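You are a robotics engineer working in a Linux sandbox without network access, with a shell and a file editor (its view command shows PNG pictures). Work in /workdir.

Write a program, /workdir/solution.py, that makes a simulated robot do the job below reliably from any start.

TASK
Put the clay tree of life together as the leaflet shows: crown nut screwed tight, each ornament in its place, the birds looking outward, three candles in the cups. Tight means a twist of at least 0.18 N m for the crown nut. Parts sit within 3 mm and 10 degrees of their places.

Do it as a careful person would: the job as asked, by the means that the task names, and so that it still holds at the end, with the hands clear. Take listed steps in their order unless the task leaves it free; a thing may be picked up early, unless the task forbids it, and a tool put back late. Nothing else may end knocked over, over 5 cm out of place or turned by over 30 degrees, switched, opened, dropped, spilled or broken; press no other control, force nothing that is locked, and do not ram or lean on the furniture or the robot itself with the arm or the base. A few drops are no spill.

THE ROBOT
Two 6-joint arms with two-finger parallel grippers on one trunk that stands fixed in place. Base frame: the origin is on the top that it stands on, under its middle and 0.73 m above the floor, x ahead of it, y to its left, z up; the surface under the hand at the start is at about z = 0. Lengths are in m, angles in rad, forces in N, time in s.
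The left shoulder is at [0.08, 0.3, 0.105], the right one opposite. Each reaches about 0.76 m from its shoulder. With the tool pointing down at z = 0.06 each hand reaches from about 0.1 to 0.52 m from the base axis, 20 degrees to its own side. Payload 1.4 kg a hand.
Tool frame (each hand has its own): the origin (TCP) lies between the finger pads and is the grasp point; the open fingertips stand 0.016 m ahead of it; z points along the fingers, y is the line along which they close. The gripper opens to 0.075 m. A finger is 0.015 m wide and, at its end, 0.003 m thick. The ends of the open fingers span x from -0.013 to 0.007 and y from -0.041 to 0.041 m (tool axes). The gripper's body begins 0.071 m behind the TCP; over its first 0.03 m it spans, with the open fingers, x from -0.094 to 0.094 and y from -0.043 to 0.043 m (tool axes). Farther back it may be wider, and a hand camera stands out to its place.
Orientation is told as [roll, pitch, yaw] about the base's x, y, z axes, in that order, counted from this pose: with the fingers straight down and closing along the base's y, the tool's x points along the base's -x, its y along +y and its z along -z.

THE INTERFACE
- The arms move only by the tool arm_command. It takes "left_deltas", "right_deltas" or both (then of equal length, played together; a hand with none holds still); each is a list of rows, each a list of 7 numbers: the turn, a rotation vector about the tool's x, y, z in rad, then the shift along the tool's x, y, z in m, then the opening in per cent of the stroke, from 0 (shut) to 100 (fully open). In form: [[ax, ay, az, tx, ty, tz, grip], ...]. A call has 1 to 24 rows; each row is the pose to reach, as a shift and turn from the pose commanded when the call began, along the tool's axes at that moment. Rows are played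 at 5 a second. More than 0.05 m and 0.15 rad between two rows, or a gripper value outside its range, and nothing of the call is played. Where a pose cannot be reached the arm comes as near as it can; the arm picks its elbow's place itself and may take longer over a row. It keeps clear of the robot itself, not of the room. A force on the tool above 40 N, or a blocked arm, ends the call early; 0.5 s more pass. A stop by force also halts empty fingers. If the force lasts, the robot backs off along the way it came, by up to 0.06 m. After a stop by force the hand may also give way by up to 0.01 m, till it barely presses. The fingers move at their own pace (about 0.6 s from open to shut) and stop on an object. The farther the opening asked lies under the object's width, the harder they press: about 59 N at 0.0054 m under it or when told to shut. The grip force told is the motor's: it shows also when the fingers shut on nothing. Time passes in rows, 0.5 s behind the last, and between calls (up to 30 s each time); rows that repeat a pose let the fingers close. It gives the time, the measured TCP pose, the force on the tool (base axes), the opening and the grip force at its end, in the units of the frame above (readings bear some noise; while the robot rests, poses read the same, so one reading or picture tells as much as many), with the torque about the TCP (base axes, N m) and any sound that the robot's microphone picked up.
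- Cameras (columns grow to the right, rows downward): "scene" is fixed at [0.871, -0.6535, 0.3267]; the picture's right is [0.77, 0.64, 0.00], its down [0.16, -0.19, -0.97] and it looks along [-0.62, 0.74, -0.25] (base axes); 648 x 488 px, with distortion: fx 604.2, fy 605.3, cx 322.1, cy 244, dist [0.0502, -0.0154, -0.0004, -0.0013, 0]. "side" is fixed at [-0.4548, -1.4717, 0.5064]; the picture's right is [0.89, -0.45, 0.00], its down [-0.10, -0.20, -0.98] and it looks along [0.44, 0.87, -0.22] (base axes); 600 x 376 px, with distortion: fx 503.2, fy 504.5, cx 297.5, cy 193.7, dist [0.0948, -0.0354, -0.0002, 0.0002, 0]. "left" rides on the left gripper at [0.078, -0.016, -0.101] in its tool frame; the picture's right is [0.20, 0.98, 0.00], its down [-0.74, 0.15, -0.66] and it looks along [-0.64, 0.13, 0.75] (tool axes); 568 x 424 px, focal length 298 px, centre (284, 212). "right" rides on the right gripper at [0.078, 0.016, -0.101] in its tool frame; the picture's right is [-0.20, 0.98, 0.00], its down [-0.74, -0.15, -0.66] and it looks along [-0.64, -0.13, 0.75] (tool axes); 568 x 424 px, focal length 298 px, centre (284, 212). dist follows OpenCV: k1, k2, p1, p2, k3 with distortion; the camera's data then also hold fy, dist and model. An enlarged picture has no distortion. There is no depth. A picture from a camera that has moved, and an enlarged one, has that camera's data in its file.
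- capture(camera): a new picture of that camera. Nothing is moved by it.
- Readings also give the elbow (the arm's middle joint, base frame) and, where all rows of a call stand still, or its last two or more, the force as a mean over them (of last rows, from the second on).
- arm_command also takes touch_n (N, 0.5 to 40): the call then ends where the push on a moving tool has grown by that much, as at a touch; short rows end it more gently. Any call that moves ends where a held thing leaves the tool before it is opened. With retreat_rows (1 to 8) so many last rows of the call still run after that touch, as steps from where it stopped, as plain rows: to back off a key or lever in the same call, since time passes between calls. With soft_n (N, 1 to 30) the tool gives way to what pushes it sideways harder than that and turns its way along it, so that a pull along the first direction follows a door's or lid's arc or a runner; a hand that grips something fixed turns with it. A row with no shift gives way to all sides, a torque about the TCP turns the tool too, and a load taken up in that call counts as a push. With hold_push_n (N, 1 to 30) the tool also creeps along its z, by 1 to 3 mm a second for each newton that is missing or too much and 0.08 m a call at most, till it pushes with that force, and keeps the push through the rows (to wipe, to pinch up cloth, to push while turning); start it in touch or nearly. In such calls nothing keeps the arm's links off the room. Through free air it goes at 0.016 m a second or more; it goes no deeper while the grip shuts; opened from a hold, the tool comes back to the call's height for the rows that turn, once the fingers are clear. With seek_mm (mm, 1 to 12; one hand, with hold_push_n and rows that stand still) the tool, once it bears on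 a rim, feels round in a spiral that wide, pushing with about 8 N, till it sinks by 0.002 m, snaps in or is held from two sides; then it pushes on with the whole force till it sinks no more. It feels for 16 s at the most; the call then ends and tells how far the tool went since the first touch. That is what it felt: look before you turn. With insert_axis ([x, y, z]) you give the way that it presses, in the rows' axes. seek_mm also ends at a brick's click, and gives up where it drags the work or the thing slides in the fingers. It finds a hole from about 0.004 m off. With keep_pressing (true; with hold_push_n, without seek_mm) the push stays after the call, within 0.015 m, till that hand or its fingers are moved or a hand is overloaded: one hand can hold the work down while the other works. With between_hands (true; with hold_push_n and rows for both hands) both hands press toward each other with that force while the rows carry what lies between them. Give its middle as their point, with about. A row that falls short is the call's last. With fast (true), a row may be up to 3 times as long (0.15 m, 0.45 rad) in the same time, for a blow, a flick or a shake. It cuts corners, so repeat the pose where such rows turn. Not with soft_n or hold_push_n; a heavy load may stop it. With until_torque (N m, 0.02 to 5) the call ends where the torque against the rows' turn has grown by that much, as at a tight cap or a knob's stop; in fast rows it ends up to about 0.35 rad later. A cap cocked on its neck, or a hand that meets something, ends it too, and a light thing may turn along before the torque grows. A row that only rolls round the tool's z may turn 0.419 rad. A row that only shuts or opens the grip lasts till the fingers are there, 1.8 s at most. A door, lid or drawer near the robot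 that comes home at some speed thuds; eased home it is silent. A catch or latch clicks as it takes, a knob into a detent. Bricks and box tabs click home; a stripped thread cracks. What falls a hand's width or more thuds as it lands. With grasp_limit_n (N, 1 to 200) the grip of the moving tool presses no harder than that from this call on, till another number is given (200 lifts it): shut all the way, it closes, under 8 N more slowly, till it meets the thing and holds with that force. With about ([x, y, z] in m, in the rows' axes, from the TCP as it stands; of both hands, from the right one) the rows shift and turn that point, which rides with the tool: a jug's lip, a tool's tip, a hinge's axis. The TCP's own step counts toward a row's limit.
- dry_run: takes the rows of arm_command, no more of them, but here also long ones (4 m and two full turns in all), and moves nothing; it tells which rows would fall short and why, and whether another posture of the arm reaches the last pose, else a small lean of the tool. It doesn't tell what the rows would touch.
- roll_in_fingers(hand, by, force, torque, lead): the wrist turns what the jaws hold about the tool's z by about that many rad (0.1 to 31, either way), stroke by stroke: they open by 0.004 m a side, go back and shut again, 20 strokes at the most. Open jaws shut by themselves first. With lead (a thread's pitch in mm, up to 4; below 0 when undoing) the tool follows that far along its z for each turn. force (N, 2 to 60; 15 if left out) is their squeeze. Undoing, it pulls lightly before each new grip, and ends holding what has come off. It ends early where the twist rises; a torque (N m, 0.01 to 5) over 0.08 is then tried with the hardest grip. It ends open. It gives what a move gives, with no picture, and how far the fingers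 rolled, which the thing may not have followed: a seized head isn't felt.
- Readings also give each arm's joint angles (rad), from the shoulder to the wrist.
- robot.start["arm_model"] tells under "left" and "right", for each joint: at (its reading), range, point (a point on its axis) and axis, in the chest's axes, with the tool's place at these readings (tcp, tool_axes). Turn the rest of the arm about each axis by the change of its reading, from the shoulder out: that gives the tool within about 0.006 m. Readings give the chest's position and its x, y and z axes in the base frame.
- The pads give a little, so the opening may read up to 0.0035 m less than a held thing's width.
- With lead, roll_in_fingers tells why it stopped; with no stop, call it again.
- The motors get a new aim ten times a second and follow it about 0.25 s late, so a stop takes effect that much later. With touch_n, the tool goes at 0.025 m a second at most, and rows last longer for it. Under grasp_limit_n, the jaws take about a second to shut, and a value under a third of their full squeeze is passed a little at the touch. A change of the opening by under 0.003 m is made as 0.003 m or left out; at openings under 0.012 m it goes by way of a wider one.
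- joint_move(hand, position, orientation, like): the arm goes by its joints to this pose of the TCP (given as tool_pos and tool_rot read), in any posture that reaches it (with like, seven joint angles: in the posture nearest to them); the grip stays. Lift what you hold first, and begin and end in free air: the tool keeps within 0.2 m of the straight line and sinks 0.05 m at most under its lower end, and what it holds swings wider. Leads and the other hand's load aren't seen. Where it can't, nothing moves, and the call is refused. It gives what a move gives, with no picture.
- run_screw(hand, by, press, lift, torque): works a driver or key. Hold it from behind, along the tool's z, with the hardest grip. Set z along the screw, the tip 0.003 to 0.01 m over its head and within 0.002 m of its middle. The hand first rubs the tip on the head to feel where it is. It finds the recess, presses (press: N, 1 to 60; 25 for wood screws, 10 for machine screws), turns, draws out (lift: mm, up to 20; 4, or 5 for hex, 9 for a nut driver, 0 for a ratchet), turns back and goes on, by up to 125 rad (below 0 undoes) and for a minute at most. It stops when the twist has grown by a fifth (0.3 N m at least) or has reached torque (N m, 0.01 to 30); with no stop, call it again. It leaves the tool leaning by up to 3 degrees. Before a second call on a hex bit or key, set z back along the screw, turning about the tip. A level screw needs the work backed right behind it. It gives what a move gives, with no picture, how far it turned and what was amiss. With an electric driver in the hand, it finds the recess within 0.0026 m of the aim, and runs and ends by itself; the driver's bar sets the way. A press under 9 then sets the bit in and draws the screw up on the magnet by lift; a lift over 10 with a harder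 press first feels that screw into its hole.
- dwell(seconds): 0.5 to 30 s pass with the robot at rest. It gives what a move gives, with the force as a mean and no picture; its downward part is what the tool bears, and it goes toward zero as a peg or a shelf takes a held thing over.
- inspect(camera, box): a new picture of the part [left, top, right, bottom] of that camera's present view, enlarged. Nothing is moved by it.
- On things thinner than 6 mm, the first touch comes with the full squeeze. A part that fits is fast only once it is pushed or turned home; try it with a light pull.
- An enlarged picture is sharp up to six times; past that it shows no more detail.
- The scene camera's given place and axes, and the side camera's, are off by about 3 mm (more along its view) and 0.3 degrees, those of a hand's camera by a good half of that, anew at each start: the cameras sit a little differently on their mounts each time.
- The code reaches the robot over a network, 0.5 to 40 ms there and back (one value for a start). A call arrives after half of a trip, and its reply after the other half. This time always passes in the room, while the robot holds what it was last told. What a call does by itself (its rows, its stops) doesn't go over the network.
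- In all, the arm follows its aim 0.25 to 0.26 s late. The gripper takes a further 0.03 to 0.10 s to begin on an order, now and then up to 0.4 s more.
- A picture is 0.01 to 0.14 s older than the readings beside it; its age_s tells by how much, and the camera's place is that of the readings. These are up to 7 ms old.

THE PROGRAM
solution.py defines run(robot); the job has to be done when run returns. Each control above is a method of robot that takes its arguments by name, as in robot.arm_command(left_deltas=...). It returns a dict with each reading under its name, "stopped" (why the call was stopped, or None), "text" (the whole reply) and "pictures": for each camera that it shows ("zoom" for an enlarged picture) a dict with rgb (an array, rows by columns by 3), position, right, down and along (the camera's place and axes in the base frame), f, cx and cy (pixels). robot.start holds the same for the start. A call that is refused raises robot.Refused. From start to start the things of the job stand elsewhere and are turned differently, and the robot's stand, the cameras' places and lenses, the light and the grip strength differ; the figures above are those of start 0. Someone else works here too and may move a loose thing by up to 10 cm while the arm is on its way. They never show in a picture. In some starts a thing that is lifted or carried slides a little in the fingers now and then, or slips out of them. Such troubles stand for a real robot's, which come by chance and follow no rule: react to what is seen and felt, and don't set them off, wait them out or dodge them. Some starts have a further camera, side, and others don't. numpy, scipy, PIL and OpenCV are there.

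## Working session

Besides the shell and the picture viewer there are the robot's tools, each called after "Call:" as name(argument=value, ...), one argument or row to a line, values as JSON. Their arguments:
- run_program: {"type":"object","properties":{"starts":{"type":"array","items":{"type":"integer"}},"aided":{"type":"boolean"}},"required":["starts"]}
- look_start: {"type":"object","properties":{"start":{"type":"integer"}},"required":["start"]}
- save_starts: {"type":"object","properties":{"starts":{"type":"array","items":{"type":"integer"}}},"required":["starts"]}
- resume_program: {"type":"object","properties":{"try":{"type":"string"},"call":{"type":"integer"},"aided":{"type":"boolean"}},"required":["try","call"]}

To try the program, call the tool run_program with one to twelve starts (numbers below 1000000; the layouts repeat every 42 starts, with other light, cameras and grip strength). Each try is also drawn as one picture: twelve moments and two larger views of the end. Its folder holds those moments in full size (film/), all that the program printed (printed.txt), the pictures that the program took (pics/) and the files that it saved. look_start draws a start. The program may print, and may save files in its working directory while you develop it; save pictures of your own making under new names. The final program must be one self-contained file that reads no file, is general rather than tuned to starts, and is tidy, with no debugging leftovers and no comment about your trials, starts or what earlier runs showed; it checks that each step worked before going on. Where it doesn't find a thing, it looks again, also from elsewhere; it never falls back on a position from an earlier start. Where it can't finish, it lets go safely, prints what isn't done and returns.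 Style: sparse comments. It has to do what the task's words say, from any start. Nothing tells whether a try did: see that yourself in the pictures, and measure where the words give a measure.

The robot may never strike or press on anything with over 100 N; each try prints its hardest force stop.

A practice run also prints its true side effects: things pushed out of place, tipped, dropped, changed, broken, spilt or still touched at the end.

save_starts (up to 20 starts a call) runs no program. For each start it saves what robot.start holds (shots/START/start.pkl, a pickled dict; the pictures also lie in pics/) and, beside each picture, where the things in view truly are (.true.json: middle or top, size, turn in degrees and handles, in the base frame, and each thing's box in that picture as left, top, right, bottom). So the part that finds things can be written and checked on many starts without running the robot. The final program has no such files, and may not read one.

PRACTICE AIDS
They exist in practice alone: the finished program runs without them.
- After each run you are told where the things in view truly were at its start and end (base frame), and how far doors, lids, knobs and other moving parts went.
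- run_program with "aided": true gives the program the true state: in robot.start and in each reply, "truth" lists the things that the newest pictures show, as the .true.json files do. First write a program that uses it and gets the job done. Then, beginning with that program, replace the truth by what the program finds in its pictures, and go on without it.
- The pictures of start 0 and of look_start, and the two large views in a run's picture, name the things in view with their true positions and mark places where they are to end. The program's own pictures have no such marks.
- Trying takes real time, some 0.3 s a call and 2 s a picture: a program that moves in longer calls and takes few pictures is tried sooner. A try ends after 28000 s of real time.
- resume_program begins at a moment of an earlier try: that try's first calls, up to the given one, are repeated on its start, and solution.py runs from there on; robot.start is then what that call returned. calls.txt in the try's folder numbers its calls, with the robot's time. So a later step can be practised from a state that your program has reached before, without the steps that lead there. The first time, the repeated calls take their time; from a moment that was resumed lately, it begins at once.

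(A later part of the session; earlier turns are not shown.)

```bash
cd /workdir; cat src/h_hands.py
```

```text
# ---------------------------------------------------------------- taking, placing and turning

PITCH = 0.001
STEP = 5 * DEG


class Place:
    """Where a part is to sit, on the table or in its host's frame, and how deep it goes in or on.
    Above and below are its neighbours on the trunk; way is how a part was last brought to it."""

    def __init__(self, name, kind, seat, on=None, depth=0.0):
        self.name, self.kind, self.seat, self.on, self.depth = name, kind, seat, on, depth
        self.rise = max(depth + 0.02, 0.025)
        self.part = self.above = self.below = self.way = None

    @property
    def marks(self):
        """The parts by which it is found in a picture, the best first."""
        return [p.part for p in (self.on, self.below) if p and p.part]

    @property
    def pose(self):
        return self.seat if self.on is None else (self.on.part or self.on).pose @ self.seat

    @property
    def askew(self):
        return 0.0 if self.kind.round else wrap(heading(self.part.pose) - heading(self.pose))

    def ways(self):
        """The poses in which the part may be brought, and what each costs. A bird can be turned once it sits."""
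        if self.on is None or len(self.kind.copies) > 1:
            return self.pose @ self.kind.copies, 0.0
        yaws = np.radians(np.arange(-180, 180, 15))
        return self.pose @ pose(spin(2, yaws)), 0.6 * (yaws != 0) + 0.1 * np.abs(yaws)


class Hands(Table):
    """The single acts of the job. Each checks its outcome and raises Trouble if that is amiss."""

    def __init__(self, robot):
        super().__init__(robot)
        self.failures, self.missed = 0, Counter()

    def costs(self, arm, holds, poses, away, things):
        things = things + self.neighbour(arm, [self.other(arm).home])
        batch = 6000 // max(len(poses), 1) + 1
        return np.vstack([stations(arm, holds[k:k + batch], poses, away, things) for k in range(0, len(holds), batch)])

    def rise_for(self, thing):
        """How far a thing has to be lifted to come free."""
        rises = np.array([0.025, 0.04, 0.06, 0.085, 0.115])
        return rises[np.argmax(distances(self.standing(thing), thing.balls + rises[:, None, None] * EZ, 0.0) > 0.006)]

    def exits(self, thing):
        """Shifts that set a thing free: straight up, or sideways where the tree hangs over it."""
        def free(away, things, start=0 * EZ):
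            clear = distances(things, thing.balls + start + np.linspace(0, 1, 10)[:, None, None] * away, 0.0)
            return clear.min() > min(clear[0], 0.005) - 0.0015

        up, tree = self.rise_for(thing) * EZ, [t for t in self.standing(thing) if t.host]
        if free(up, tree):
            return [up]
        sideways = np.c_[disc(0, 0, 0.055), np.full(12, 0.006)]
        return [d for d in sideways if free(d, self.standing(thing)) and free(up, tree, d)] or [up]

    def bear(self, arm, goal, height, pace=0.3, tolerance=None, **options):
        """Moves the load straight to this height over a pose."""
        T = shifted(arm.load.kind.like(goal, arm.load.pose), height * EZ) @ inv(arm.held)
        self.follow_up(arm, arm.line(T, pace, arm.held[:3, 3], **options))
        if tolerance:
            self.follow_up(arm, arm.settle(T, tolerance, arm.held[:3, 3]))

    def locate(self, views, thing, reaches):
        """Corrects the pose of a thing that is at rest; returns how far it was off."""
        belief, before = information([0.03, 0.03, 0.1], [0.008, 0.008, 0.0025]), thing.centre
        fit = self.fit(views, thing, belief, reaches)
        if fit.score < 0.45:
            starts = [shifted(thing.pose, d) for d in 0.002 * np.vstack([0 * EZ, np.eye(3), -np.eye(3)])]
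            fit = max([fit] + [self.fit(views, thing, belief, NARROW[1:], start) for start in starts], key=lambda f: f.score)
        if fit.score < 0.3:
            if thing.host is None:
                self.forget(thing)
            raise Trouble(f"the {thing.kind.name} is not where it was")
        self.move(thing, fit.pose)
        return norm(thing.centre - before)

    def let_go(self, arm, opening):
        arm.load = None
        arm.jaws(opening)
        arm.line(arm.tool @ pose(None, -BACK * EZ))

    @contextmanager
    def hand_at(self, arm, thing, grasp, width):
        """Brings the open fingers round a thing and yields the tool's pose; unless they take it, they then back off.
        The posture counts as a mishap till all has gone well."""
        planned, fingers = thing.pose, hand_balls(arm.hand, width + SLACK)

        def goal(back=0.0):
            x = gap(planned @ grasp, thing.kind.like(thing.pose, planned) @ grasp)
            T = nudged(planned @ grasp, np.r_[x[:2].clip(-0.04, 0.04), x[2:]])
            low = (apply(T, fingers[:, :3])[:, 2] - fingers[:, 3]).min()
            return shifted(T, max(0.002 - low, 0) * EZ) @ pose(None, -back * EZ)

        self.park(self.other(arm))
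        arm.mishaps.append(arm.solve(goal())[0])
        if not self.visit(arm, arm.solve(goal(BACK))[0], width + SLACK):
            raise NoWay(f"no free way to the {thing.kind.name}")
        views = [self.look(arm, thing.points, 0.015)]
        off = self.locate(views, thing, WIDE)
        Q, room = arm.solve(np.array([goal(), goal(0.02), goal(BACK)]))
        if off > 0.012 or room.min() < -0.03 or distances(self.standing(thing), *arm.balls(Q, width + SLACK)).min() < -0.003:
            raise Trouble(f"the {thing.kind.name} has moved")
        self.follow_up(arm, arm.settle(goal(BACK), 0.003))
        try:
            for back, guard in ((0.02, {}), (0.0, {"touch_n": 20})):
                whole, views[-1].slack = arm.line(goal(back), **guard), 0.0015
                views = [views[-1], self.look(arm, thing.points, 0.008)]
                self.locate(views, thing, NARROW)
                whole = whole and arm.settle(goal(back), 0.0015, tries=2, **guard)
                self.follow_up(arm, whole or back == 0 and norm(gap(arm.tool, goal())[3:]) < 0.004)
            yield goal()
            arm.mishaps.pop()
        finally:
            if not arm.load:
                self.let_go(arm, width + SLACK)
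                if thing.host is None:
                    self.move(thing, thing.kind.settled(thing.pose))

    def pinch(self, arm, width, squeeze):
        arm.jaws(0, squeeze)
        if not np.clip(width - 0.006, 0.001, 0.72 * width) < arm.opening < width + 0.006:
            self.missed[width] += 1
            raise Trouble("the fingers did not close as they should")

    def take(self, arm, thing, grasp, width):
        hold, things = [Hold(grasp, width, 0)], self.obstacles(thing)
        away = min(self.exits(thing), key=lambda d: self.costs(arm, hold, thing.pose[None], d, things).min())
        with self.hand_at(arm, thing, grasp, width) as goal:
            self.pinch(arm, width, thing.kind.squeeze)
            arm.load, arm.held = thing, inv(goal) @ thing.pose
            arm.held[[0, 2], 3] = (inv(arm.tool) @ thing.pose)[[0, 2], 3]
        self.follow_up(arm, True)
        self.bear(arm, thing.pose, away[2], 0.5)
        if away[:2].any():
            self.bear(arm, shifted(thing.pose, away), -away[2])
        self.look_at_load(arm)

    def fit_load(self, arm, views, reaches):
        """Finds how the load sits in the fingers, also if it has slid; returns how far its lower end was off."""
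        thing, tool = arm.load, arm.tool
        belief = information([0.05, 0.12, 0.05], [0.003, 0.002, 0.003], tool[:3, :3], thing.centre - tool[:3, 3])
        fit, before = self.fit(views, thing, belief, reaches), thing.pose[:3, 3]
        if len(views) == 1:
            unmoved = self.fit(views, thing, 50 * belief, reaches)
            fit = unmoved if unmoved.score > fit.score - 0.08 else fit
        down = tool[:3, :3] @ unit(tool[2, :3] * [-1, 0, -1])
        for enough, tilts, slides in ((0.75, [0], (-7, 7, 14, 21)), (0.4, (-0.25, 0.25), (-7, 0, 7, 14, 21))):
            if fit.score < enough:
                starts = [nudged(thing.pose, np.r_[a * tool[:3, 1], s * MM * down], tool[:3, 3]) for a in tilts for s in slides]
                slid = max((self.fit(views, thing, belief, WIDE[1:], start) for start in starts), key=lambda f: f.score)
                fit = slid if slid.score > fit.score + 0.12 else fit
        if fit.score < 0.25:
            raise Trouble(f"the {thing.kind.name} does not show in the fingers")
        self.move(thing, fit.pose)
        arm.held = inv(tool) @ thing.pose
        return norm(thing.pose[:3, 3] - before)

    def look_at_load(self, arm):
        self.fit_load(arm, [self.look(arm, arm.load.points, 0.01)], WIDE[1:])

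    def holding_costs(self, arm, poses, rise):
        return self.costs(arm, [Hold(inv(arm.held), arm.opening, 0)], poses, rise * EZ, self.obstacles(arm.load))[0]

    def bring(self, arm, place):
        """Carries the load to over a place; returns its pose there in the place's frame."""
        ways, extra = place.ways()
        cost = self.holding_costs(arm, ways, place.rise) + extra
        if np.isinf(cost.min()):
            raise NoWay(f"the {place.kind.name} is not held so that it can be put down there")
        way = ways[np.argmin(cost)]
        over = shifted(way, place.rise * EZ) @ inv(arm.held)
        self.travel(arm, arm.solve(over)[0])
        self.follow_up(arm, arm.settle(over, 0.004))
        return inv(place.pose) @ way

    def set_down(self, arm, place):
        """Puts the load on the table. One that may topple or roll has to be found anew."""
        thing = arm.load
        goal = place.pose @ self.bring(arm, place)
        try:
            self.look_at_load(arm)
        except Trouble:
            print(f"the {thing.kind.name} is set down by feel")
        else:
            self.bear(arm, goal, 0.007, tolerance=0.002)
        goal = thing.kind.like(goal, thing.pose)
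        arm.line(shifted(goal, -0.003 * EZ) @ inv(arm.held), 0.2, free=False, rest=2, touch_n=15)
        self.move(thing, goal)
        self.let_go(arm, arm.opening + SLACK)
        if thing.kind.pinned or goal[2, 2] < 0.99:
            return self.forget(thing)
        self.locate([self.look(arm, thing.points, 0.02)], thing, WIDE)
        self.move(thing, thing.kind.settled(thing.pose))

    # ------------------------------------------------------------ on the tree

    def unwatched(self, arm, point):
        """The cost of working at a point too near to the other arm's base for that arm to watch."""
        return np.clip(50 * (0.33 - norm((point - BASE[self.other(arm).hand])[:2])), 0, 2.5)

    def post(self, arm, point, postures, without, square=0.9):
        """Sends the other arm to where it sees a point from the side; returns the arms that watch.
        Square is the sine of the angle wanted between the two cameras' views."""
        eye, own = self.other(arm), point - (arm.forward(postures[0]) @ arm.lens)[:3, 3]
        for far, steep in ((0.45, (8, 40)), (0.65, (5, 70))):
            Q, rays = self.viewpoints(eye, point, 0.17, far, [without], steep, postures, 6000)
            if len(Q):
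                across = np.abs(np.cross(unit(rays * [1, 1, 0]), unit(own * [1, 1, 0]))[:, 2])
                sight = (eye.forward(Q) @ eye.lens)[:, :3, 3] - point
                clear = distances(self.loose(without), point + np.linspace(0.05, 0.8, 24)[:, None] * sight[:, None], 0.0)
                cost = 3 * np.linalg.norm(sight, axis=1) - 2 * rays[:, 2] + 60 * np.maximum(0.02 - clear, 0)
                cost += 0.3 * np.linalg.norm((Q - eye.q) * JOINT_EFFORT, axis=1) + 4 * np.abs(np.minimum(across, 0.9) - square)
                if any(self.visit(eye, q, may_clear=False) for q in Q[np.argsort(cost)[:3]]):
                    return [arm, eye]
        self.park(eye, False)
        return [arm]

    def follow_host(self, views, host):
        """Takes note if the tree has shifted or the host has turned on the trunk."""
        fit = self.fit(views, host, information([0.002, 0.002, 0.06], [0.004, 0.004, 0.001]), WIDE)
        change = gap(host.pose, host.kind.like(fit.pose, host.pose))
        if fit.score > 0.4 and norm(change[3:5]) + host.kind.radius * abs(change[2]) > 0.0025:
            self.move(self.foot, shifted(self.foot.pose, change[3:] * [1, 1, 0]))
            self.move(host, swivelled(host.pose, change[2]))

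    def anchored(self, views, marks):
        """Those views that show one of the marks, each with its camera shifted so that it shows where it is known."""
        found = []
        for view in map(copy.copy, views):
            view.slack = 5e-5
            for mark in marks:
                fit = self.fit([view], mark, information([0.005, 0.005, 0.01], 0.002), NARROW)
                if fit.score > 0.3:
                    view.pose = mark.pose @ inv(mark.kind.like(fit.pose, mark.pose)) @ view.pose
                    found.append(view)
                    break
        return found

    def sight(self, arms, place, thing, whole):
        """Pictures of a part at its place: close up, or with all of its host, which is then followed."""
        host, mouth = place.on.part, apply(place.pose, place.depth * EZ)
        near = thing.points[np.linalg.norm((thing.points - mouth)[:, :2], axis=1) < 0.07]
        points = np.vstack([thing.points, host.points] if whole else [near, mouth + 0.02 * (CORNERS - EZ / 2)])
        views = [self.look(arm, points, 0.01) for arm in arms]
        if whole:
            for view in views:
                view.slack = 0.001
            self.follow_host(views, host)
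        return views

    def watch(self, arms, place, whole=False):
        """Measures the first arm's load against its place's host; returns how far it was off."""
        arm = arms[0]
        views = self.anchored(self.sight(arms, place, arm.load, whole), place.marks)
        if len(views) < len(arms) and not whole:
            self.sight(arms, place, arm.load, True)
            views = self.anchored(self.sight(arms, place, arm.load, False), place.marks)
        if not views:
            arm.mishaps.append(arm.solve(place.pose @ place.way @ inv(arm.held))[0])
            raise Trouble(f"the {place.on.name} is not seen where it was")
        off = self.fit_load(arm, views, WIDE[1:] if whole else NARROW)
        if off > 0.007 and np.isinf(self.holding_costs(arm, (place.pose @ place.way)[None], place.rise)[0]):
            raise Trouble(f"the {place.kind.name} has slid too far in the fingers")
        return off

    def insert(self, arm, place, retries):
        """Sets the load in or on its place under the eyes of both hands. If it meets the rim, it is tried farther on and
        farther back along its own camera's view, which tells least about that."""
        thing = arm.load
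        way = place.way = self.bring(arm, place)
        seated, backed = arm.solve(place.pose @ way @ inv(arm.held) @ pose(np.array([np.eye(3)] * 2), [0 * EZ, -BACK * EZ]))[0]
        mouth = apply(place.pose, (place.depth + 0.002) * EZ)
        arms = self.post(arm, mouth, [arm.q, (arm.q + seated) / 2, seated, backed], thing, 0.65 if retries else 0.9)
        onward = unit((mouth - arm.camera(arm.reading)[:3, 3]) * [1, 1, 0]) @ place.pose[:3, :3]
        self.watch(arms, place, True)
        for step in (0, 0, 1, -1):
            aside = shifted(way, step * (0.002 + 0.0015 * retries) * onward)
            for _ in range(4):
                self.bear(arm, place.pose @ aside, place.depth + 0.0035)
                if self.watch(arms, place) < 0.0015:
                    break
            self.bear(arm, place.pose @ aside, place.depth + 0.002, tolerance=0.0008)
            if self.descend(arms, place, aside):
                break
            self.bear(arm, thing.pose, place.pose[2, 3] + place.depth + 0.005 - thing.pose[2, 3])
        else:
            raise Trouble(f"the {place.name} does not go in")
        self.let_go(arm, arm.opening + SLACK)
        thing.host, place.part = place.on.part, thing
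        self.move(thing, place.pose if len(thing.kind.copies) > 1 else place.pose @ way)
        self.verify(arms, place)

    def descend(self, arms, place, way):
        """Goes down by stages, so that a part that meets a rim presses but lightly; tells whether it got home."""
        def astray():
            off = arms[0].load.pose[:3, 3] - place.pose[:3, 3] - height * EZ
            return off[2] > (0.003 if height >= 0 else 0.006) or norm(off[:2]) > 0.0034 + norm(way[:2, 3]) / 2

        for sunk in (0.005, 0.017, 0.1):
            height = max(place.depth - sunk, -0.001)
            self.bear(arms[0], place.pose @ way, height, 0.25 if sunk < 0.1 else 0.4, free=False)
            if sunk == 0.005 or astray():
                self.watch(arms, place)
                if astray():
                    return False
            if height < 0:
                return True

    def sits(self, views, place):
        """Whether the pictures show the part on its seat; its turn is taken from them."""
        thing, kind = place.part, place.kind
        self.move(thing, pose(spin(2, heading(thing.pose)), place.pose[:3, 3]))
        views = self.anchored(views, place.marks) or views
        fit = self.fit(views, thing, information([0.06, 0.06, 0.15], [0.0015, 0.0015, 0.004]), NARROW)
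        good = fit.score > 0.4 and norm(apply(fit.pose, kind.centre) - thing.centre) < 0.003 and fit.pose[2, 2] > np.cos(8 * DEG)
        if good:
            self.move(thing, pose(spin(2, heading(fit.pose)), place.pose[:3, 3]))
        return good, fit

    def verify(self, arms, place):
        if not self.sits(self.sight(arms, place, place.part, True), place)[0]:
            raise Trouble(f"the {place.name} is not seen on its seat")

    def best_stroke(self, thing, starts, turns, sink=0.0):
        """The arm, grasp, width and turn by which a seated part can be turned farthest toward one of the turns.
        The hand may begin at any of the starts, which are counted in steps round the part."""
        kind, best = thing.kind, (-np.inf,)
        yaws, things = pose(spin(2, STEP * np.arange(72))), self.obstacles(thing) + [t for t in self.things if t.host is thing]
        for arm, wanted in itertools.product(self.arms, turns):
            cost = self.costs(arm, kind.holds, shifted(thing.pose, -sink * EZ) @ yaws, sink * EZ, things) + self.unease(kind.holds)[:, None]
            steps = int(np.sign(wanted)) * np.arange(min(np.ceil(abs(wanted) / STEP), 33) + 1, dtype=int)
            worst = np.maximum.accumulate(cost[:, (np.array(starts)[:, None] + steps) % 72], 2)
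            done = np.minimum(np.abs(steps) * STEP, abs(wanted))
            merit = np.where(steps != 0, 2 * (done - abs(wanted)) + (done == abs(wanted)) - worst, -np.inf)
            merit -= 0.5 * self.unwatched(arm, thing.centre)
            g, start, k = np.unravel_index(np.argmax(merit), merit.shape)
            grasp, width, _ = kind.holds[g]
            best = max(best, (merit.max(), arm, yaws[starts[start]] @ grasp, width, np.sign(wanted) * done[k]), key=lambda b: b[0])
        if len(best) == 1:
            raise NoWay(f"the {kind.name} cannot be turned")
        return best[1:]

    def whim(self, count):
        """Chance costs that lead to other choices after a failure."""
        return self.rng.uniform(0, 0.25 * min(self.failures, 6), count)

    def unease(self, holds):
        return [hold.awkward + self.missed[hold.width] for hold in holds] + self.whim(len(holds))

    def swivel(self, arm, start, axis, a, b, pace=1.0, **options):
        """Turns the hand from one angle off its start to another, about the upright axis through a point."""
        poses = np.array([swivelled(start, x, axis) for x in np.linspace(a, b, int(abs(b - a) / 0.05) + 2)])
        self.follow_up(arm, arm.follow(np.clip(arm.solve(poses)[0], JOINT_LOW, JOINT_HIGH), pace, **options))

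    def face(self, place):
        """Turns a seated part about its axis toward the heading that it should have."""
        thing, wanted = place.part, -place.askew
        other_way = [wanted - 2 * np.pi * np.sign(wanted)] * bool(abs(wanted) > 1)
        arm, grasp, width, by = self.best_stroke(thing, [0], [wanted] + other_way)
        with self.hand_at(arm, thing, grasp, width) as start:
            by -= wrap(wanted + place.askew)
            self.pinch(arm, width, 15)
            self.swivel(arm, start, thing.pose[:3, 3], 0, by, 0.7, free=False, rest=2)
            self.move(thing, swivelled(thing.pose, gap(start, arm.tool)[2]))
        self.verify([arm], place)

    def follow_crown(self, arms, place):
        """Pictures of the nut, anchored on the part under it. The tree creeps as the nut is turned, and is followed."""
        bough, views = place.below.part, self.sight(arms, place.below, place.part, False)
        for view in views[1:]:
            view.slack = 0.001
        belief = information([0.005, 0.005, 0.1], [0.003, 0.003, 0.001])
        fit = self.fit(views, bough, belief, WIDE)
        if fit.score < 0.5:
            turned = [self.fit(views, bough, belief, WIDE, swivelled(bough.pose, a * DEG)) for a in (-6, -12, -20, 8)]
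            fit = max([fit] + turned, key=lambda f: f.score)
        if fit.score < 0.3:
            raise Trouble(f"the {place.below.name} is not where it was")
        change = gap(bough.pose, fit.pose)
        self.move(self.foot, shifted(swivelled(self.foot.pose, change[2]), change[3:] * [1, 1, 0]))
        return self.anchored(views, [bough])

    def thread_left(self, arms, place):
        """Measures how far the nut stands above the part under it."""
        nut, home = place.part, place.below.pose[2, 3] + place.below.kind.shape[0].points[:, 2].max()
        fit = self.fit(self.follow_crown(arms, place), nut, information(0.03, [0.001, 0.001, 0.003]), NARROW)
        if fit.score < 0.3:
            raise Trouble("the nut is not seen on its thread")
        left = np.clip(fit.pose[2, 3] - home, 0, 0.007)
        place.seat = shifted(place.seat, (home + left - place.pose[2, 3]) * EZ)
        self.move(nut, shifted(nut.pose, (home + left - nut.pose[2, 3]) * EZ))
        return left

    def nut_dots(self, arm, place):
        """The ten red dots round the nut as a wave in the frame of the part under it: its phase is ten times their turn."""
        for view in self.follow_crown([arm], place):
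            frame = pose(place.below.part.pose[:3, :3], [*place.below.part.pose[:2, 3], place.pose[2, 3]])
            eye = apply(inv(frame), view.pose[:3, 3])
            a, z = np.meshgrid(np.arctan2(eye[1], eye[0]) + np.arange(-36, 36) * DEG, [0.025, 0.026, 0.027])
            rgb = view.sample(view.project(apply(frame, np.stack([0.015 * np.cos(a), 0.015 * np.sin(a), z], -1))))
            return np.mean((1 - rgb[..., 1] / (rgb[..., 0] + 1)) * np.exp(10j * a))
        return 0j

    def tighten(self, place):
        """Runs the nut down in long strokes with a light grip, and the last of the way in short steps."""
        nut, left = place.part, 0.007
        arm, grasp, width, by = self.best_stroke(nut, range(72), [-33 * STEP], 0.008)
        with self.hand_at(arm, nut, grasp, width) as start:
            drop, axis = -by / (2 * np.pi) * PITCH, nut.pose[:3, 3]
            sweep = arm.solve(np.array([swivelled(start, a, axis) for a in np.linspace(0, by, 9)]))[0]
            arms = self.post(arm, nut.centre - 0.012 * EZ, sweep, nut)
            for count in range(int(9 * PITCH / drop)):
                seen = self.thread_left(arms, place)
                if count * drop > 2.5 * PITCH and seen > 5.3 * PITCH:
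                    nut.host = place.part = None
                    break
                left = min(seen, left - drop / 2)
                start, axis = shifted(start, nut.pose[:3, 3] - axis), nut.pose[:3, 3]
                self.follow_up(arm, arm.settle(start, 0.0012, tries=1))
                if left > drop + 0.65 * PITCH:
                    self.pinch(arm, width, 8)
                    self.swivel(arm, shifted(start, -0.003 * EZ), axis, 0, by, free=False)
                elif self.firm_up(arm, place, start, width, by):
                    return
                arm.jaws(width + SLACK)
                self.swivel(arm, shifted(start, nut.pose[:3, 3] - axis), nut.pose[:3, 3], by, 0)
        raise Trouble("the nut does not get tight")

    def firm_up(self, arm, place, start, width, by):
        """One stroke in short steps. Once the nut lags behind a light grip, the hardest one takes over and bears down, so
        that the foot holds on the table. Tells whether the nut then stands, so that the fingers slip or the tree turns along."""
        axis, angles = place.part.pose[:3, 3], np.linspace(0, by, int(-by / (12 * DEG)) + 2)
        self.pinch(arm, width, 10)
        dots, twist, stands, hard = self.nut_dots(arm, place), 0.0, 0, False
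        try:
            for a, b in zip(angles, angles[1:]):
                self.swivel(arm, shifted(start, -(0.006 if hard else 0.003) * EZ), axis, a, b, 0.6, free=False)
                torque = arm.reply[arm.hand + "_wrist_torque"][2]
                before, dots, twist = dots, self.nut_dots(arm, place), max(twist, torque)
                clear = min(abs(before), abs(dots)) > 0.03
                share = abs(np.angle(dots / before)) / 10 / (a - b) if clear else 0.5 * (torque < 0.3)
                stands += hard and share < 0.4
                if stands >= (2 if twist > 0.28 else 4):
                    return True
                if share < 0.6 and not hard:
                    hard = True
                    self.pinch(arm, width, 200)
            return False
        finally:
            arm.line(arm.tool, free=False)
```

```bash
cd /workdir; grep -n "carry\|^[A-Z]\|!!" runs/049_start1379/log.txt | cut -c1-220 | sed -n 1,40p; cat tools/harness.py | head -120
```

```text
1:BEGIN foot [call 2 t 0 real 4]
96:STAND_FOOT foot [call 120 t 192 real 326]
98:FILL front left pomegranate [call 120 t 192 real 330]
99:  carry pomegranate [259.3 433.2  22. ] tilt 0 left cost 1.47 w 28.0 in part 40 on table 40 -> front left pomegranate [263.8  70.   21.6] [call 120 t 192 real 331]
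101:  !! TROUBLE Trouble the pomegranate is not where it was ['carry', 'take', '__enter__', 'hand_at', 'locate'] [call 123 t 212 real 345]
102:RECOVER front left pomegranate [call 123 t 212 real 345]
110:FILL front left pomegranate [call 136 t 229 real 364]
111:  carry pomegranate [164.7 342.5  22.1] tilt 0 left cost 2.57 w 28.0 in part 10 on table 10 -> front left pomegranate [263.8  70.   21.6] [call 136 t 229 real 365]
144:FILL front right pomegranate [call 166 t 263 real 419]
145:  carry pomegranate [201.3 444.6  22.1] tilt 180 left cost 23.78 w 28.0 in part 150 on table 30 -> free spot [ 213.7 -248.7   44.1] [call 166 t 263 real 515]
162:FILL front right pomegranate [call 196 t 337 real 587]
163:  carry pomegranate [ 213.6 -247.7   22.1] tilt 179 right cost 20.57 w 28.0 in part 179 on table 0 -> free spot [ 220.1 -259.6   44.2] [call 196 t 337 real 765]
179:FILL front right pomegranate [call 220 t 402 real 814]
180:  carry pomegranate [ 221.6 -259.    22.1] tilt 180 right cost 20.5 w 28.0 in part 180 on table 0 -> free spot [ 209.  -227.6   44.1] [call 220 t 402 real 991]
196:FILL front right pomegranate [call 241 t 454 real 1035]
197:  carry pomegranate [ 209.1 -226.2   22.1] tilt 180 right cost 20.78 w 28.0 in part 180 on table 1 -> free spot [172.2 -36.   44.1] [call 241 t 454 real 1182]
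213:FILL front right pomegranate [call 264 t 511 real 1240]
214:  carry pomegranate [171.2 -35.2  22.1] tilt 180 right cost 20.53 w 28.0 in part 180 on table 0 -> free spot [ 226.4 -225.7   44.1] [call 264 t 511 real 1399]
230:FILL front right pomegranate [call 286 t 566 real 1451]
231:  carry pomegranate [ 227.  -226.3   22.1] tilt 180 right cost 20.49 w 28.0 in part 180 on table 1 -> free spot [ 205.2 -228.8   44.1] [call 286 t 566 real 1563]
247:FILL front right pomegranate [call 307 t 618 real 1610]
248:  carry pomegranate [ 204.9 -229.8   22.1] tilt 180 right cost 20.6 w 28.0 in part 180 on table 0 -> free spot [ 219.7 -240.3   44.1] [call 307 t 618 real 1723]
264:FILL front right pomegranate [call 329 t 673 real 1769]
265:  carry pomegranate [ 221.  -241.4   22.1] tilt 180 right cost 20.46 w 28.0 in part 180 on table 0 -> free spot [ 233.6 -259.    44.1] [call 329 t 673 real 1897]
281:FILL front right pomegranate [call 350 t 724 real 1935]
282:  carry pomegranate [ 233.7 -259.4   22.1] tilt 179 right cost 20.53 w 28.0 in part 179 on table 0 -> free spot [ 221.6 -242.3   44.1] [call 350 t 724 real 2084]
298:FILL front right pomegranate [call 371 t 776 real 2119]
299:  carry pomegranate [ 222.1 -240.5   22.1] tilt 180 right cost 20.75 w 28.0 in part 180 on table 0 -> free spot [160.9 -52.4  44.1] [call 371 t 776 real 2280]
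315:FILL front right pomegranate [call 392 t 828 real 2314]
316:  carry pomegranate [160.9 -49.4  22.1] tilt 180 right cost 20.52 w 28.0 in part 180 on table 0 -> free spot [ 219.5 -250.1   44.1] [call 392 t 828 real 2481]
332:FILL front right pomegranate [call 413 t 882 real 2520]
333:  carry pomegranate [ 218.8 -250.8   22.1] tilt 180 right cost 20.52 w 28.0 in part 180 on table 0 -> free spot [ 220.9 -233.8   44.1] [call 413 t 882 real 2627]
349:FILL front right pomegranate [call 435 t 936 real 2665]
350:  carry pomegranate [ 222.  -232.6   22.1] tilt 180 right cost 20.98 w 28.0 in part 180 on table 0 -> free spot [ 225.6 -201.8   44.1] [call 435 t 936 real 2765]
366:FILL front right pomegranate [call 456 t 988 real 2805]
367:  carry pomegranate [ 226.3 -200.6   22.1] tilt 180 right cost 20.81 w 28.0 in part 180 on table 0 -> free spot [160.7 -28.4  44.1] [call 456 t 988 real 2920]
383:FILL front right pomegranate [call 477 t 1044 real 2970]
384:  carry pomegranate [160.1 -24.3  22.1] tilt 180 right cost 20.58 w 28.0 in part 180 on table 0 -> free spot [ 220.7 -238.2   44.1] [call 477 t 1044 real 3086]
400:FILL front right pomegranate [call 499 t 1098 real 3135]
401:  carry pomegranate [ 221.  -237.4   22.1] tilt 180 right cost 20.58 w 28.0 in part 180 on table 0 -> free spot [ 220.1 -239.    44.1] [call 499 t 1098 real 3233]


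# ---- development harness
import pickle, time, base64, zlib, os, sys, traceback
np.set_printoptions(precision=1, suppress=True, linewidth=190)
SHOTS = []; T00 = time.time(); JOB = None; DRAW = True
LOG = open('log.txt', 'w')
def log(*a): print(*a, file=LOG, flush=True)
def draw(view, items, name):
    SHOTS.append(name)
    if not DRAW: return
    im = view.rgb[:, :, ::-1].astype(np.uint8).copy()
    for k, (s, T) in enumerate(items):
        h = view.hands + [o for j, (s2, P) in enumerate(list(items)) if j != k for o in outlines(view, s2, P)]
        X, n, a, b = contour(view, s, T, h, 5)
        for p in view.pixels(X): cv2.circle(im, (int(p[0] * 16 - 8), int(p[1] * 16 - 8)), 14, (255, 255, 255), -1, cv2.LINE_AA, 4)
    cv2.imwrite(f"d{len(SHOTS):04d}_{name.replace(' ', '_')}.jpg", im, [cv2.IMWRITE_JPEG_QUALITY, 80])
class Counted:
    def __init__(s, robot): s._r = robot; s.n = 0; s.t = 0; s.pics = 0
    def __getattr__(s, k):
        f = getattr(s._r, k)
        if k in ('start', 'Refused'): return f
        def g(**kw):
            r = f(**kw); s.n += 1; s.t = r.get('time_s', s.t); s.last = r; s.pics += k in ('capture', 'inspect')
            if r.get('stopped'): log('   !! STOP', s.n, r['stopped'])
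            for l in r.get('text', '').split('\n'):
                if 'out of reach' in l: log('   !! REACH', s.n, l)
                if 'sound' in l or 'heard' in l: log('   !! SOUND', s.n, l)
            return r
        return g
def save_state(job, name):
    ix = lambda t: job.things.index(t) if t in job.things else None
    st = dict(things=[(t.kind.name, t.pose, ix(t.host)) for t in job.things], fixtures=[(t.kind.name, t.pose) for t in job.fixtures], yard=job.yard and job.yard.points,
              parts=[(ix(p.part), p.seat) for p in job.steps], flags={k: getattr(job, k) for k in ('surveyed', 'stand_chosen', 'tight', 'lost_at')},
              arms=[{k: v for k, v in a.__dict__.items() if k in ('flaws', 'aim', 'bias', 'sense', 'grip', 'told_lens', 'sightings', 'held', 'screen', 'window')} for a in job.arms],
              loads=[ix(a.load) for a in job.arms], call=job.robot.n, rng=job.rng.bit_generator.state)
    pickle.dump(st, open(f'state_{job.robot.n:04d}_{name.replace(" ", "_")}.pkl', 'wb'))
def load_state(job, st):
    job.things = [Thing(job.kinds[n], T) for n, T, h in st['things']]; job.fixtures = [Thing(job.kinds[n], T) for n, T in st['fixtures']]
    job.yard = ConvexHull(st['yard']) if st.get('yard') is not None else None; job.fence_in(); at = lambda k: None if k is None else job.things[k]
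    for t, s in zip(job.things, st['things']): t.host = at(s[2])
    for p, (k, seat) in zip(job.steps, st['parts']):
        p.part = at(k)
        if p.name in ('foot', 'crown nut'): p.seat = seat
    job.foot = job.things[0]; job.__dict__.update(st['flags']); job.rng.bit_generator.state = st['rng']
    for a, d, k in zip(job.arms, st['arms'], st['loads']): a.__dict__.update(d); a.assume(a.flaws); a.load = at(k)
    job.robot.n = st['call'] + 2
_recognise = recognise
def recognise(patches, kinds, others):
    r = _recognise(patches, kinds, others); score, kind, T = r
    name = f"rec{len(patches)} {kind.name if kind else None} {score:.2f}"
    if kind:
        draw(patches[-1].view, [(kind.shape, T)], name)
        log('     ', len(SHOTS), name, apply(T, kind.centre) * 1e3, 'tilt', round(angle(T[:3, 2], EZ) / DEG), 'low', round(apply(T, kind.points)[:, 2].min() * 1e3, 1))
    return r
_find_board = find_board
def find_board(views, masks, corners, places):
    score, T = _find_board(views, masks, corners, places); log('   board', corners[2] * 1e3, round(score, 2), T[:3, 3] * 1e3, round(heading(T) / DEG, 1))
    return score, T
_find_disc = find_disc
def find_disc(view):
    r = _find_disc(view); log('      disc', round(r[0], 2), r[1] * 1e3); return r
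_calibrate = calibrate
def calibrate(arm, foot, movable):
    r = _calibrate(arm, foot, movable); log('      calib', arm.hand, len(arm.sightings), 'worst', round(r[1], 1), r[0][:3, 3] * 1e3); return r
_fit = Table.fit
def fit(self, views, thing, belief, reaches, start=None):
    f = _fit(self, views, thing, belief, reaches, start); who = sys._getframe(1).f_code.co_name; c = thing.kind.centre
    if start is None and (who != "spot_foot" or f.score > 0.5):
        n0 = len(SHOTS) + 1
        if who != 'anchored' or f.score < 0.4:
            for v in (views[-1:] if who == 'locate' else views if who != 'follow_host' or f.score < 0.4 else []): draw(v, [(thing.kind.shape, f.pose)], f'{who} {thing.kind.name} {f.score:.2f}')
        P = thing.kind.like(f.pose, thing.pose)
        log('      ', who, thing.kind.name, len(views), round(f.score, 2), 'deg', gap(thing.pose, P)[:3] / DEG, 'mm', (apply(P, c) - thing.centre) * 1e3, f'd{n0}' if len(SHOTS) >= n0 else '', f'c{self.robot.n}')
    return f
Table.fit = fit
def traced(cls, name, before=None, after=None):
    f = getattr(cls, name)
    def g(*a, **k):
        if before: before(*a, **k)
        r = f(*a, **k)
        if after: after(r, *a, **k)
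        return r
    setattr(cls, name, g)
def stamp(job): return f'[call {job.robot.n} t {job.robot.t:.0f} real {time.time() - T00:.0f}]'
def tiltof(G): return round(angle(G[:3, 2], -EZ) / DEG)
for _n in ('begin', 'fill', 'stand_foot', 'screw', 'straighten', 'review', 'recover'):
    traced(Job, _n, lambda job, place, _n=_n: (log(_n.upper(), place.name, stamp(job)), save_state(job, _n + '_' + place.name)))
traced(Job, 'carry', lambda job, leg: log('  carry', leg.thing.kind.name, leg.thing.centre * 1e3, 'tilt', round(angle(leg.thing.pose[:3, 2], EZ) / DEG), leg.arm.hand, 'cost', round(leg.cost, 2), 'w', leg.width * 1e3, 'in part', tiltof(leg.grasp), 'on table', tiltof(leg.thing.pose @ leg.grasp), '->', leg.end.name, leg.end.pose[:3, 3] * 1e3, stamp(job)))
traced(Job, 'choose_stand', None, lambda r, job: log('  stand', job.foot.pose[:3, 3] * 1e3, round(heading(job.foot.pose) / DEG), '->', job.steps[0].seat[:3, 3] * 1e3, round(heading(job.steps[0].seat) / DEG)))
traced(Job, 'bear', None, lambda r, job, arm, goal, h, *a, **k: log('    bear', round(h * 1e3, 1), 'off', (arm.load.pose[:3, 3] - goal[:3, 3] - h * EZ) * 1e3, 'tilt', round(angle(arm.load.pose[:3, 2], goal[:3, 2]) / DEG, 1), 'F', arm.reply[arm.hand + '_ft_force'], 'w', round(arm.opening * 1e3, 1)))
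traced(Job, 'fit_load', None, lambda r, job, arm, *a: log('    !! SLID' if r > 0.007 else '    load off', round(r * 1e3, 1)) if r > 0.004 else None)
traced(Job, 'post', None, lambda r, job, arm, point, *a: log('    post', len(r), ((r[-1].tool @ r[-1].lens)[:3, 3] - point) * 1e3, 'own', ((arm.tool @ arm.lens)[:3, 3] - point) * 1e3, stamp(job)))
traced(Job, 'best_stroke', None, lambda r, job, thing, *a: log('    stroke', r[0].hand, 'w', r[2] * 1e3, 'tilt', tiltof(r[1]), 'by', round(r[3] / DEG)))
traced(Job, 'swivel', None, lambda r, job, arm, start, axis, a0, a, *_, **k: log('    swivel', round(a / DEG), 'off', gap(swivelled(start, a, axis), arm.tool)[3:] * 1e3, 'F', arm.reply[arm.hand + '_ft_force'], 'T', arm.reply[arm.hand + '_wrist_torque'], 'z', round(arm.tool[2, 3] * 1e3, 1)) if a else None)
traced(Job, 'nut_dots', None, lambda r, job, *a: log('    dots', round(abs(r), 3), round(np.angle(r) / DEG / 10, 1), 'tree', round(heading(job.foot.pose) / DEG, 1), job.foot.pose[:2, 3] * 1e3))
traced(Job, 'thread_left', None, lambda r, job, *a: log('    thread left', round(r * 1e3, 2), stamp(job)))
for _n in ('search', 'find_foot', 'learn_both', 'lay_aside', 'check', 'set_down', 'insert', 'descend'): traced(Job, _n, lambda job, *a, _n=_n: log('   ', _n, stamp(job)))
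traced(Job, 'search', None, lambda r, job, *a: log('   searched: missing', [k.name for k in job.missing()], 'unsure', [t.kind.name for t in job.things if t.glimpse], stamp(job)))
_pinch = Hands.pinch
def pinch(self, arm, width, squeeze):
    try: _pinch(self, arm, width, squeeze)
    finally: log('    pinch', round(width * 1e3, 1), '->', round(arm.opening * 1e3, 1), arm.reply[arm.hand + '_gripper_force'])
Hands.pinch = pinch
TROUBLES = []; MAXT = 60
def _tinit(self, *a):
    TROUBLES.append(type(self))
    if TROUBLES.count(Trouble) > MAXT: log('ABORT', *a); JOB.reviewed = True
    Exception.__init__(self, *a); log('  !! TROUBLE', type(self).__name__, *a, [f.name for f in traceback.extract_stack()[-7:-1] if f.name != 'g'], stamp(JOB))
Trouble.__init__ = _tinit
def setup(robot):
    global JOB
    JOB = job = Job(Counted(robot))
    if STATE: load_state(job, pickle.loads(zlib.decompress(base64.b64decode(STATE))))
    return job
def run(robot):
    job = setup(robot)
    try: job.work()
    finally:
        job.finish(); save_state(job, 'end'); print(stamp(job), 'pics', job.robot.pics)
```

```bash
cd /workdir; grep -n "carry\|!!" runs/049_start1465/log.txt | cut -c1-200 | sed -n 1,75p
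```

```text
106:  carry teal bird [ 450.4 -110.7    7.2] tilt 90 right cost 7.69 w 6.0 in part 120 on table 30 -> free spot [162.  -19.3   7.2] [call 127 t 214 real 379]
110:  !! TROUBLE Trouble the fingers did not close as they should ['move_aside', 'carry', 'take', 'pinch', 'pinch'] [call 137 t 235 real 395]
120:  carry teal bird [ 449.4 -106.     7.2] tilt 90 right cost 8.54 w 38.0 in part 105 on table 30 -> free spot [155.  -10.7   7.2] [call 148 t 250 real 416]
138:  carry foot [ 306.4 -197.1   74.5] tilt 0 right cost 0.94 w 9.000000000000002 in part 30 on table 30 -> foot [ 372. -144.   -0.] [call 171 t 285 real 463]
169:  carry pomegranate [161.4 -94.3  22.1] tilt 0 right cost 0.93 w 28.0 in part 10 on table 10 -> front left pomegranate [340.6 -98.5  21.6] [call 213 t 364 real 542]
199:  carry cactus [285.4 -82.   27.1] tilt 0 right cost 7.33 w 24.5 in part 50 on table 50 -> free spot [ 270.9 -163.9   15. ] [call 241 t 395 real 724]
217:  carry cactus [ 246.4 -146.    12.6] tilt 91 left cost 6.66 w 40.0 in part 89 on table 30 -> free spot [236.5 -77.9  13.3] [call 270 t 469 real 913]
234:  carry cactus [212.  -81.7  12.7] tilt 91 right cost 6.48 w 24.5 in part 90 on table 5 -> free spot [219.4 -67.3  13.3] [call 293 t 525 real 1074]
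239:   !! STOP 303 stopped in row 4 (right hand): the held thing left the tool; the commanded pose is now the measured one
240:  !! TROUBLE Trouble the cactus left the fingers ['carry', 'take', 'bear', 'follow_up'] [call 304 t 574 real 1108]
250:  carry cactus [223.7 -84.7  12.7] tilt 91 left cost 6.74 w 34.0 in part 91 on table 30 -> free spot [238.3 -90.7  13.3] [call 317 t 593 real 1236]
254:  !! TROUBLE Trouble the fingers did not close as they should ['move_aside', 'carry', 'take', 'pinch', 'pinch'] [call 326 t 636 real 1272]
262:  carry cactus [224.8 -84.8  12.7] tilt 91 right cost 7.49 w 40.0 in part 84 on table 7 -> free spot [ 241.5 -217.5   13.3] [call 337 t 652 real 1385]
279:  carry cactus [ 228.5 -192.7   12.7] tilt 91 right cost 6.96 w 24.5 in part 60 on table 31 -> free spot [ 141.6 -103.4   13.3] [call 361 t 714 real 1522]
296:  carry pink flower [408.5 178.9  17.7] tilt 0 left cost 6.37 w 29.500000000000004 in part 40 on table 40 -> free spot [205.6  99.7   1.7] [call 384 t 775 real 1645]
314:  carry crown nut [ 489.1 -101.4   37.4] tilt 0 right cost 9.98 w 30.0 in part 20 on table 20 -> free spot [198.1 -54.3   0. ] [call 408 t 837 real 1773]
316:  !! TROUBLE Trouble the crown nut is not where it was ['carry', 'take', '__enter__', 'hand_at', 'locate'] [call 412 t 877 real 1799]
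360:  carry cactus [ 163.  -118.1   12.8] tilt 91 right cost 7.24 w 24.5 in part 90 on table 3 -> free spot [ 239.7 -211.4   13.3] [call 481 t 953 real 1985]
372:   !! STOP 496 stopped in row 5 (right hand): the force on the tool changed by as much as was asked; the commanded pose now lies on the row's line, as far along as the tool got
378:  carry cactus [ 250.1 -236.    12.8] tilt 91 right cost 7.11 w 24.5 in part 90 on table 2 -> free spot [ 125.2 -119.4   13.3] [call 506 t 1017 real 2159]
390:   !! STOP 519 stopped in row 4 (right hand): the force on the tool changed by as much as was asked; the commanded pose now lies on the row's line, as far along as the tool got
396:  carry candle [ 152.5 -222.8    9. ] tilt 90 right cost 6.29 w 18.000000000000004 in part 60 on table 30 -> free spot [187.3 -63.2   0. ] [call 529 t 1076 real 2328]
410:  carry candle [186.8 -61.7  34. ] tilt 0 left cost 3.47 w 18.000000000000004 in part 20 on table 20 -> free spot [ 254.3 -125.2    0. ] [call 548 t 1131 real 2474]
424:  carry candle [ 252.8 -125.2   34. ] tilt 0 left cost 3.55 w 18.000000000000004 in part 30 on table 30 -> free spot [ 259.5 -109.4    0. ] [call 567 t 1188 real 2600]
438:  carry candle [ 257.1 -108.4   34. ] tilt 0 right cost 3.33 w 18.000000000000004 in part 10 on table 10 -> free spot [ 229.8 -426.5    0. ] [call 586 t 1236 real 2716]
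450:   !! STOP 601 stopped in row 5 (right hand): the force on the tool changed by as much as was asked; the commanded pose now lies on the row's line, as far along as the tool got
453:  carry bead [ 391.3 -323.    18. ] tilt 0 right cost 6.4 w 34.0 in part 10 on table 10 -> free spot [ 213.7 -229.1    0. ] [call 604 t 1292 real 2823]
467:  carry candle [ 198.1 -323.9   34. ] tilt 0 right cost 3.36 w 18.000000000000004 in part 10 on table 10 -> free spot [ 267.7 -337.3    0. ] [call 622 t 1343 real 2905]
479:   !! STOP 635 stopped in row 5 (right hand): the force on the tool changed by as much as was asked; the commanded pose now lies on the row's line, as far along as the tool got
482:  carry bead [ 211.4 -229.6   18. ] tilt 0 right cost 5.88 w 34.0 in part 20 on table 20 -> free spot [ 245.4 -147.3    0. ] [call 638 t 1390 real 3008]
490:    !! SLID 8.5
497:  carry bead [ 239.7 -155.6   18. ] tilt 0 right cost 5.77 w 34.0 in part 20 on table 20 -> free spot [ 245.5 -159.3    0. ] [call 656 t 1441 real 3124]
511:   !! STOP 669 stopped in row 5 (right hand): the force on the tool changed by as much as was asked; the commanded pose now lies on the row's line, as far along as the tool got
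514:  carry bead [ 242.9 -160.3   18. ] tilt 0 right cost 6.46 w 34.0 in part 0 on table 0 -> free spot [ 194.  -264.1    0. ] [call 672 t 1487 real 3227]
526:   !! STOP 689 stopped in row 5 (right hand): the force on the tool changed by as much as was asked; the commanded pose now lies on the row's line, as far along as the tool got
529:  carry bead [ 192.6 -264.7   18. ] tilt 0 right cost 5.61 w 34.0 in part 0 on table 0 -> free spot [ 224.8 -237.1    0. ] [call 692 t 1540 real 3347]
541:   !! STOP 708 stopped in row 5 (right hand): the force on the tool changed by as much as was asked; the commanded pose now lies on the row's line, as far along as the tool got
544:  carry bead [ 222.4 -237.    18. ] tilt 0 left cost 6.08 w 34.0 in part 30 on table 30 -> free spot [ 209.2 -234.5    0. ] [call 711 t 1596 real 3458]
558:  carry bead [ 207.7 -232.6   18. ] tilt 0 right cost 5.87 w 34.0 in part 10 on table 10 -> free spot [ 239.3 -243.7    0. ] [call 735 t 1656 real 3579]
570:   !! STOP 752 stopped in row 5 (right hand): the force on the tool changed by as much as was asked; the commanded pose now lies on the row's line, as far along as the tool got
573:  carry bead [ 237.4 -243.3   18. ] tilt 0 right cost 5.73 w 34.0 in part 0 on table 0 -> free spot [211.1 -73.4   0. ] [call 755 t 1709 real 3695]
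588:  carry bead [209.5 -76.9  18. ] tilt 0 left cost 5.78 w 34.0 in part 20 on table 20 -> free spot [241.6 -97.8   0. ] [call 774 t 1762 real 3817]
602:  carry bead [241.1 -97.4  18. ] tilt 0 right cost 6.1 w 34.0 in part 20 on table 20 -> free spot [ 457.2 -267.3    0. ] [call 793 t 1816 real 3927]
617:  carry bead [ 450.8 -266.3   18. ] tilt 0 right cost 6.99 w 34.0 in part 0 on table 0 -> free spot [ 218.  -243.2    0. ] [call 811 t 1871 real 4041]
629:   !! STOP 824 stopped in row 5 (right hand): the force on the tool changed by as much as was asked; the commanded pose now lies on the row's line, as far along as the tool got
632:  carry bead [ 215.4 -244.    18. ] tilt 0 right cost 6.38 w 34.0 in part 0 on table 0 -> free spot [ 218.9 -236.5    0. ] [call 827 t 1918 real 4158]
644:   !! STOP 842 stopped in row 4 (right hand): the force on the tool changed by as much as was asked; the commanded pose now lies on the row's line, as far along as the tool got
647:  carry bead [ 218.4 -238.1   18. ] tilt 0 right cost 6.45 w 34.0 in part 10 on table 10 -> free spot [ 238.  -139.3    0. ] [call 845 t 1968 real 4267]
663:  carry bead [ 237.6 -140.2   18. ] tilt 0 right cost 5.9 w 34.0 in part 20 on table 20 -> free spot [ 239.7 -121.8    0. ] [call 863 t 2021 real 4332]
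671:    !! SLID 7.3
678:  carry cactus [ 148.6 -132.    12.8] tilt 91 right cost 6.93 w 24.5 in part 90 on table 2 -> free spot [ 225.9 -251.8   13.3] [call 880 t 2065 real 4414]
690:   !! STOP 895 stopped in row 5 (right hand): the force on the tool changed by as much as was asked; the commanded pose now lies on the row's line, as far along as the tool got
696:  carry bead [ 235.7 -124.1   18. ] tilt 0 left cost 5.14 w 34.0 in part 20 on table 20 -> free spot [231.4 -93.6   0. ] [call 905 t 2132 real 4503]
710:  carry bead [232.  -92.3  18. ] tilt 0 right cost 5.82 w 34.0 in part 20 on table 20 -> free spot [180.7 -90.2   0. ] [call 926 t 2183 real 4616]
725:  carry cactus [ 205.2 -232.7   12.8] tilt 91 right cost 7.35 w 24.5 in part 90 on table 3 -> free spot [ 396.4 -274.3   13.3] [call 944 t 2236 real 4738]
742:  carry long bough [483.5  33.5  31.3] tilt 0 left cost 12.79 w 7.0 in part 30 on table 30 -> free spot [ 204.2 -217.8    0. ] [call 967 t 2295 real 4814]
744:  !! TROUBLE Trouble the long bough is not where it was ['carry', 'take', '__enter__', 'hand_at', 'locate'] [call 970 t 2323 real 4835]
757:  carry cactus [ 370.6 -281.1   12.8] tilt 91 right cost 8.2 w 26.000000000000004 in part 76 on table 15 -> free spot [ 413.  -282.2   13.3] [call 985 t 2344 real 4945]
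774:  carry long bough [478.4  28.9  31.3] tilt 0 left cost 8.72 w 7.0 in part 40 on table 40 -> free spot [ 191.3 -271.7    0. ] [call 1008 t 2405 real 5078]
788:  carry pomegranate [425.   41.6  21.4] tilt 146 right cost 10.57 w 30.0 in part 101 on table 45 -> free spot [ 466.8 -271.7    4.9] [call 1027 t 2461 real 5196]
797:  !! TROUBLE NoWay the pomegranate is not held so that it can be put down there ['fill', 'carry', 'set_down', 'bring'] [call 1041 t 2512 real 5238]
812:  carry pomegranate [430.6  74.2  13.1] tilt 68 left cost 7.06 w 28.0 in part 40 on table 28 -> free spot [448.6   2.1   4.9] [call 1061 t 2544 real 5296]
829:  carry pomegranate [422.3  21.5  16.8] tilt 115 left cost 9.22 w 28.0 in part 120 on table 6 -> free spot [463.9 123.7  15.6] [call 1086 t 2587 real 5388]
846:  carry pomegranate [454.2  81.1  13.1] tilt 68 left cost 5.54 w 28.0 in part 40 on table 28 -> front right pomegranate [ 322.2 -168.1   21.6] [call 1111 t 2648 real 5447]
898:  carry cactus [329.5 232.8  27.1] tilt 0 left cost 1.49 w 24.5 in part 50 on table 50 -> back left cactus [ 419.8 -119.5   21.6] [call 1152 t 2698 real 5511]
936:  carry cactus [ 385.7 -273.5   12.8] tilt 91 right cost 2.75 w 24.5 in part 50 on table 41 -> back right cactus [ 401.4 -189.1   21.6] [call 1186 t 2736 real 5571]
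967:  carry long bough [ 190.5 -272.7   31.3] tilt 0 right cost 4.05 w 7.0 in part 20 on table 20 -> long bough [ 371.  -143.8   50.5] [call 1216 t 2776 real 5610]
1005:  carry pink flower [199.6  87.4  10.8] tilt 59 left cost 2.11 w 29.500000000000004 in part 30 on table 29 -> pink flower [393.3 -56.6  69. ] [call 1254 t 2817 real 5654]
1039:  carry orange flower [112.9  95.8  17.7] tilt 0 right cost 0.86 w 29.500000000000004 in part 20 on table 20 -> orange flower [ 349.1 -231.    69. ] [call 1287 t 2856 real 5693]
1069:  carry bead [179.9 -92.4  18. ] tilt 0 right cost 2.08 w 34.0 in part 20 on table 20 -> bead [ 369.9 -143.5   76.3] [call 1315 t 2893 real 5735]
1102:  carry short bough [ 436.  -432.7   20.8] tilt 0 right cost 2.0 w 33.2 in part 20 on table 20 -> short bough [ 369.9 -143.5  112.2] [call 1343 t 2927 real 5771]
1137:  carry crown nut [ 239.3 -624.4   17. ] tilt 0 right cost 1.53 w 30.0 in part 20 on table 20 -> crown nut [ 369.9 -143.5  144. ] [call 1377 t 2967 real 5820]
1423:  carry teal bird [173.1   4.6   7.2] tilt 90 left cost 3.05 w 8.6 in part 90 on table 0 -> teal bird [400.6 -97.2 138.7] [call 1597 t 3319 real 6514]
1463:  carry yellow bird [183.8 176.6   7.2] tilt 90 left cost 4.18 w 8.6 in part 90 on table 0 -> yellow bird [ 339.2 -178.6  138.7] [call 1644 t 3379 real 6596]
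1537:  !! TROUBLE Trouble the yellow bird does not go in ['fill', 'carry', 'insert'] [call 1708 t 3438 real 6698]
```

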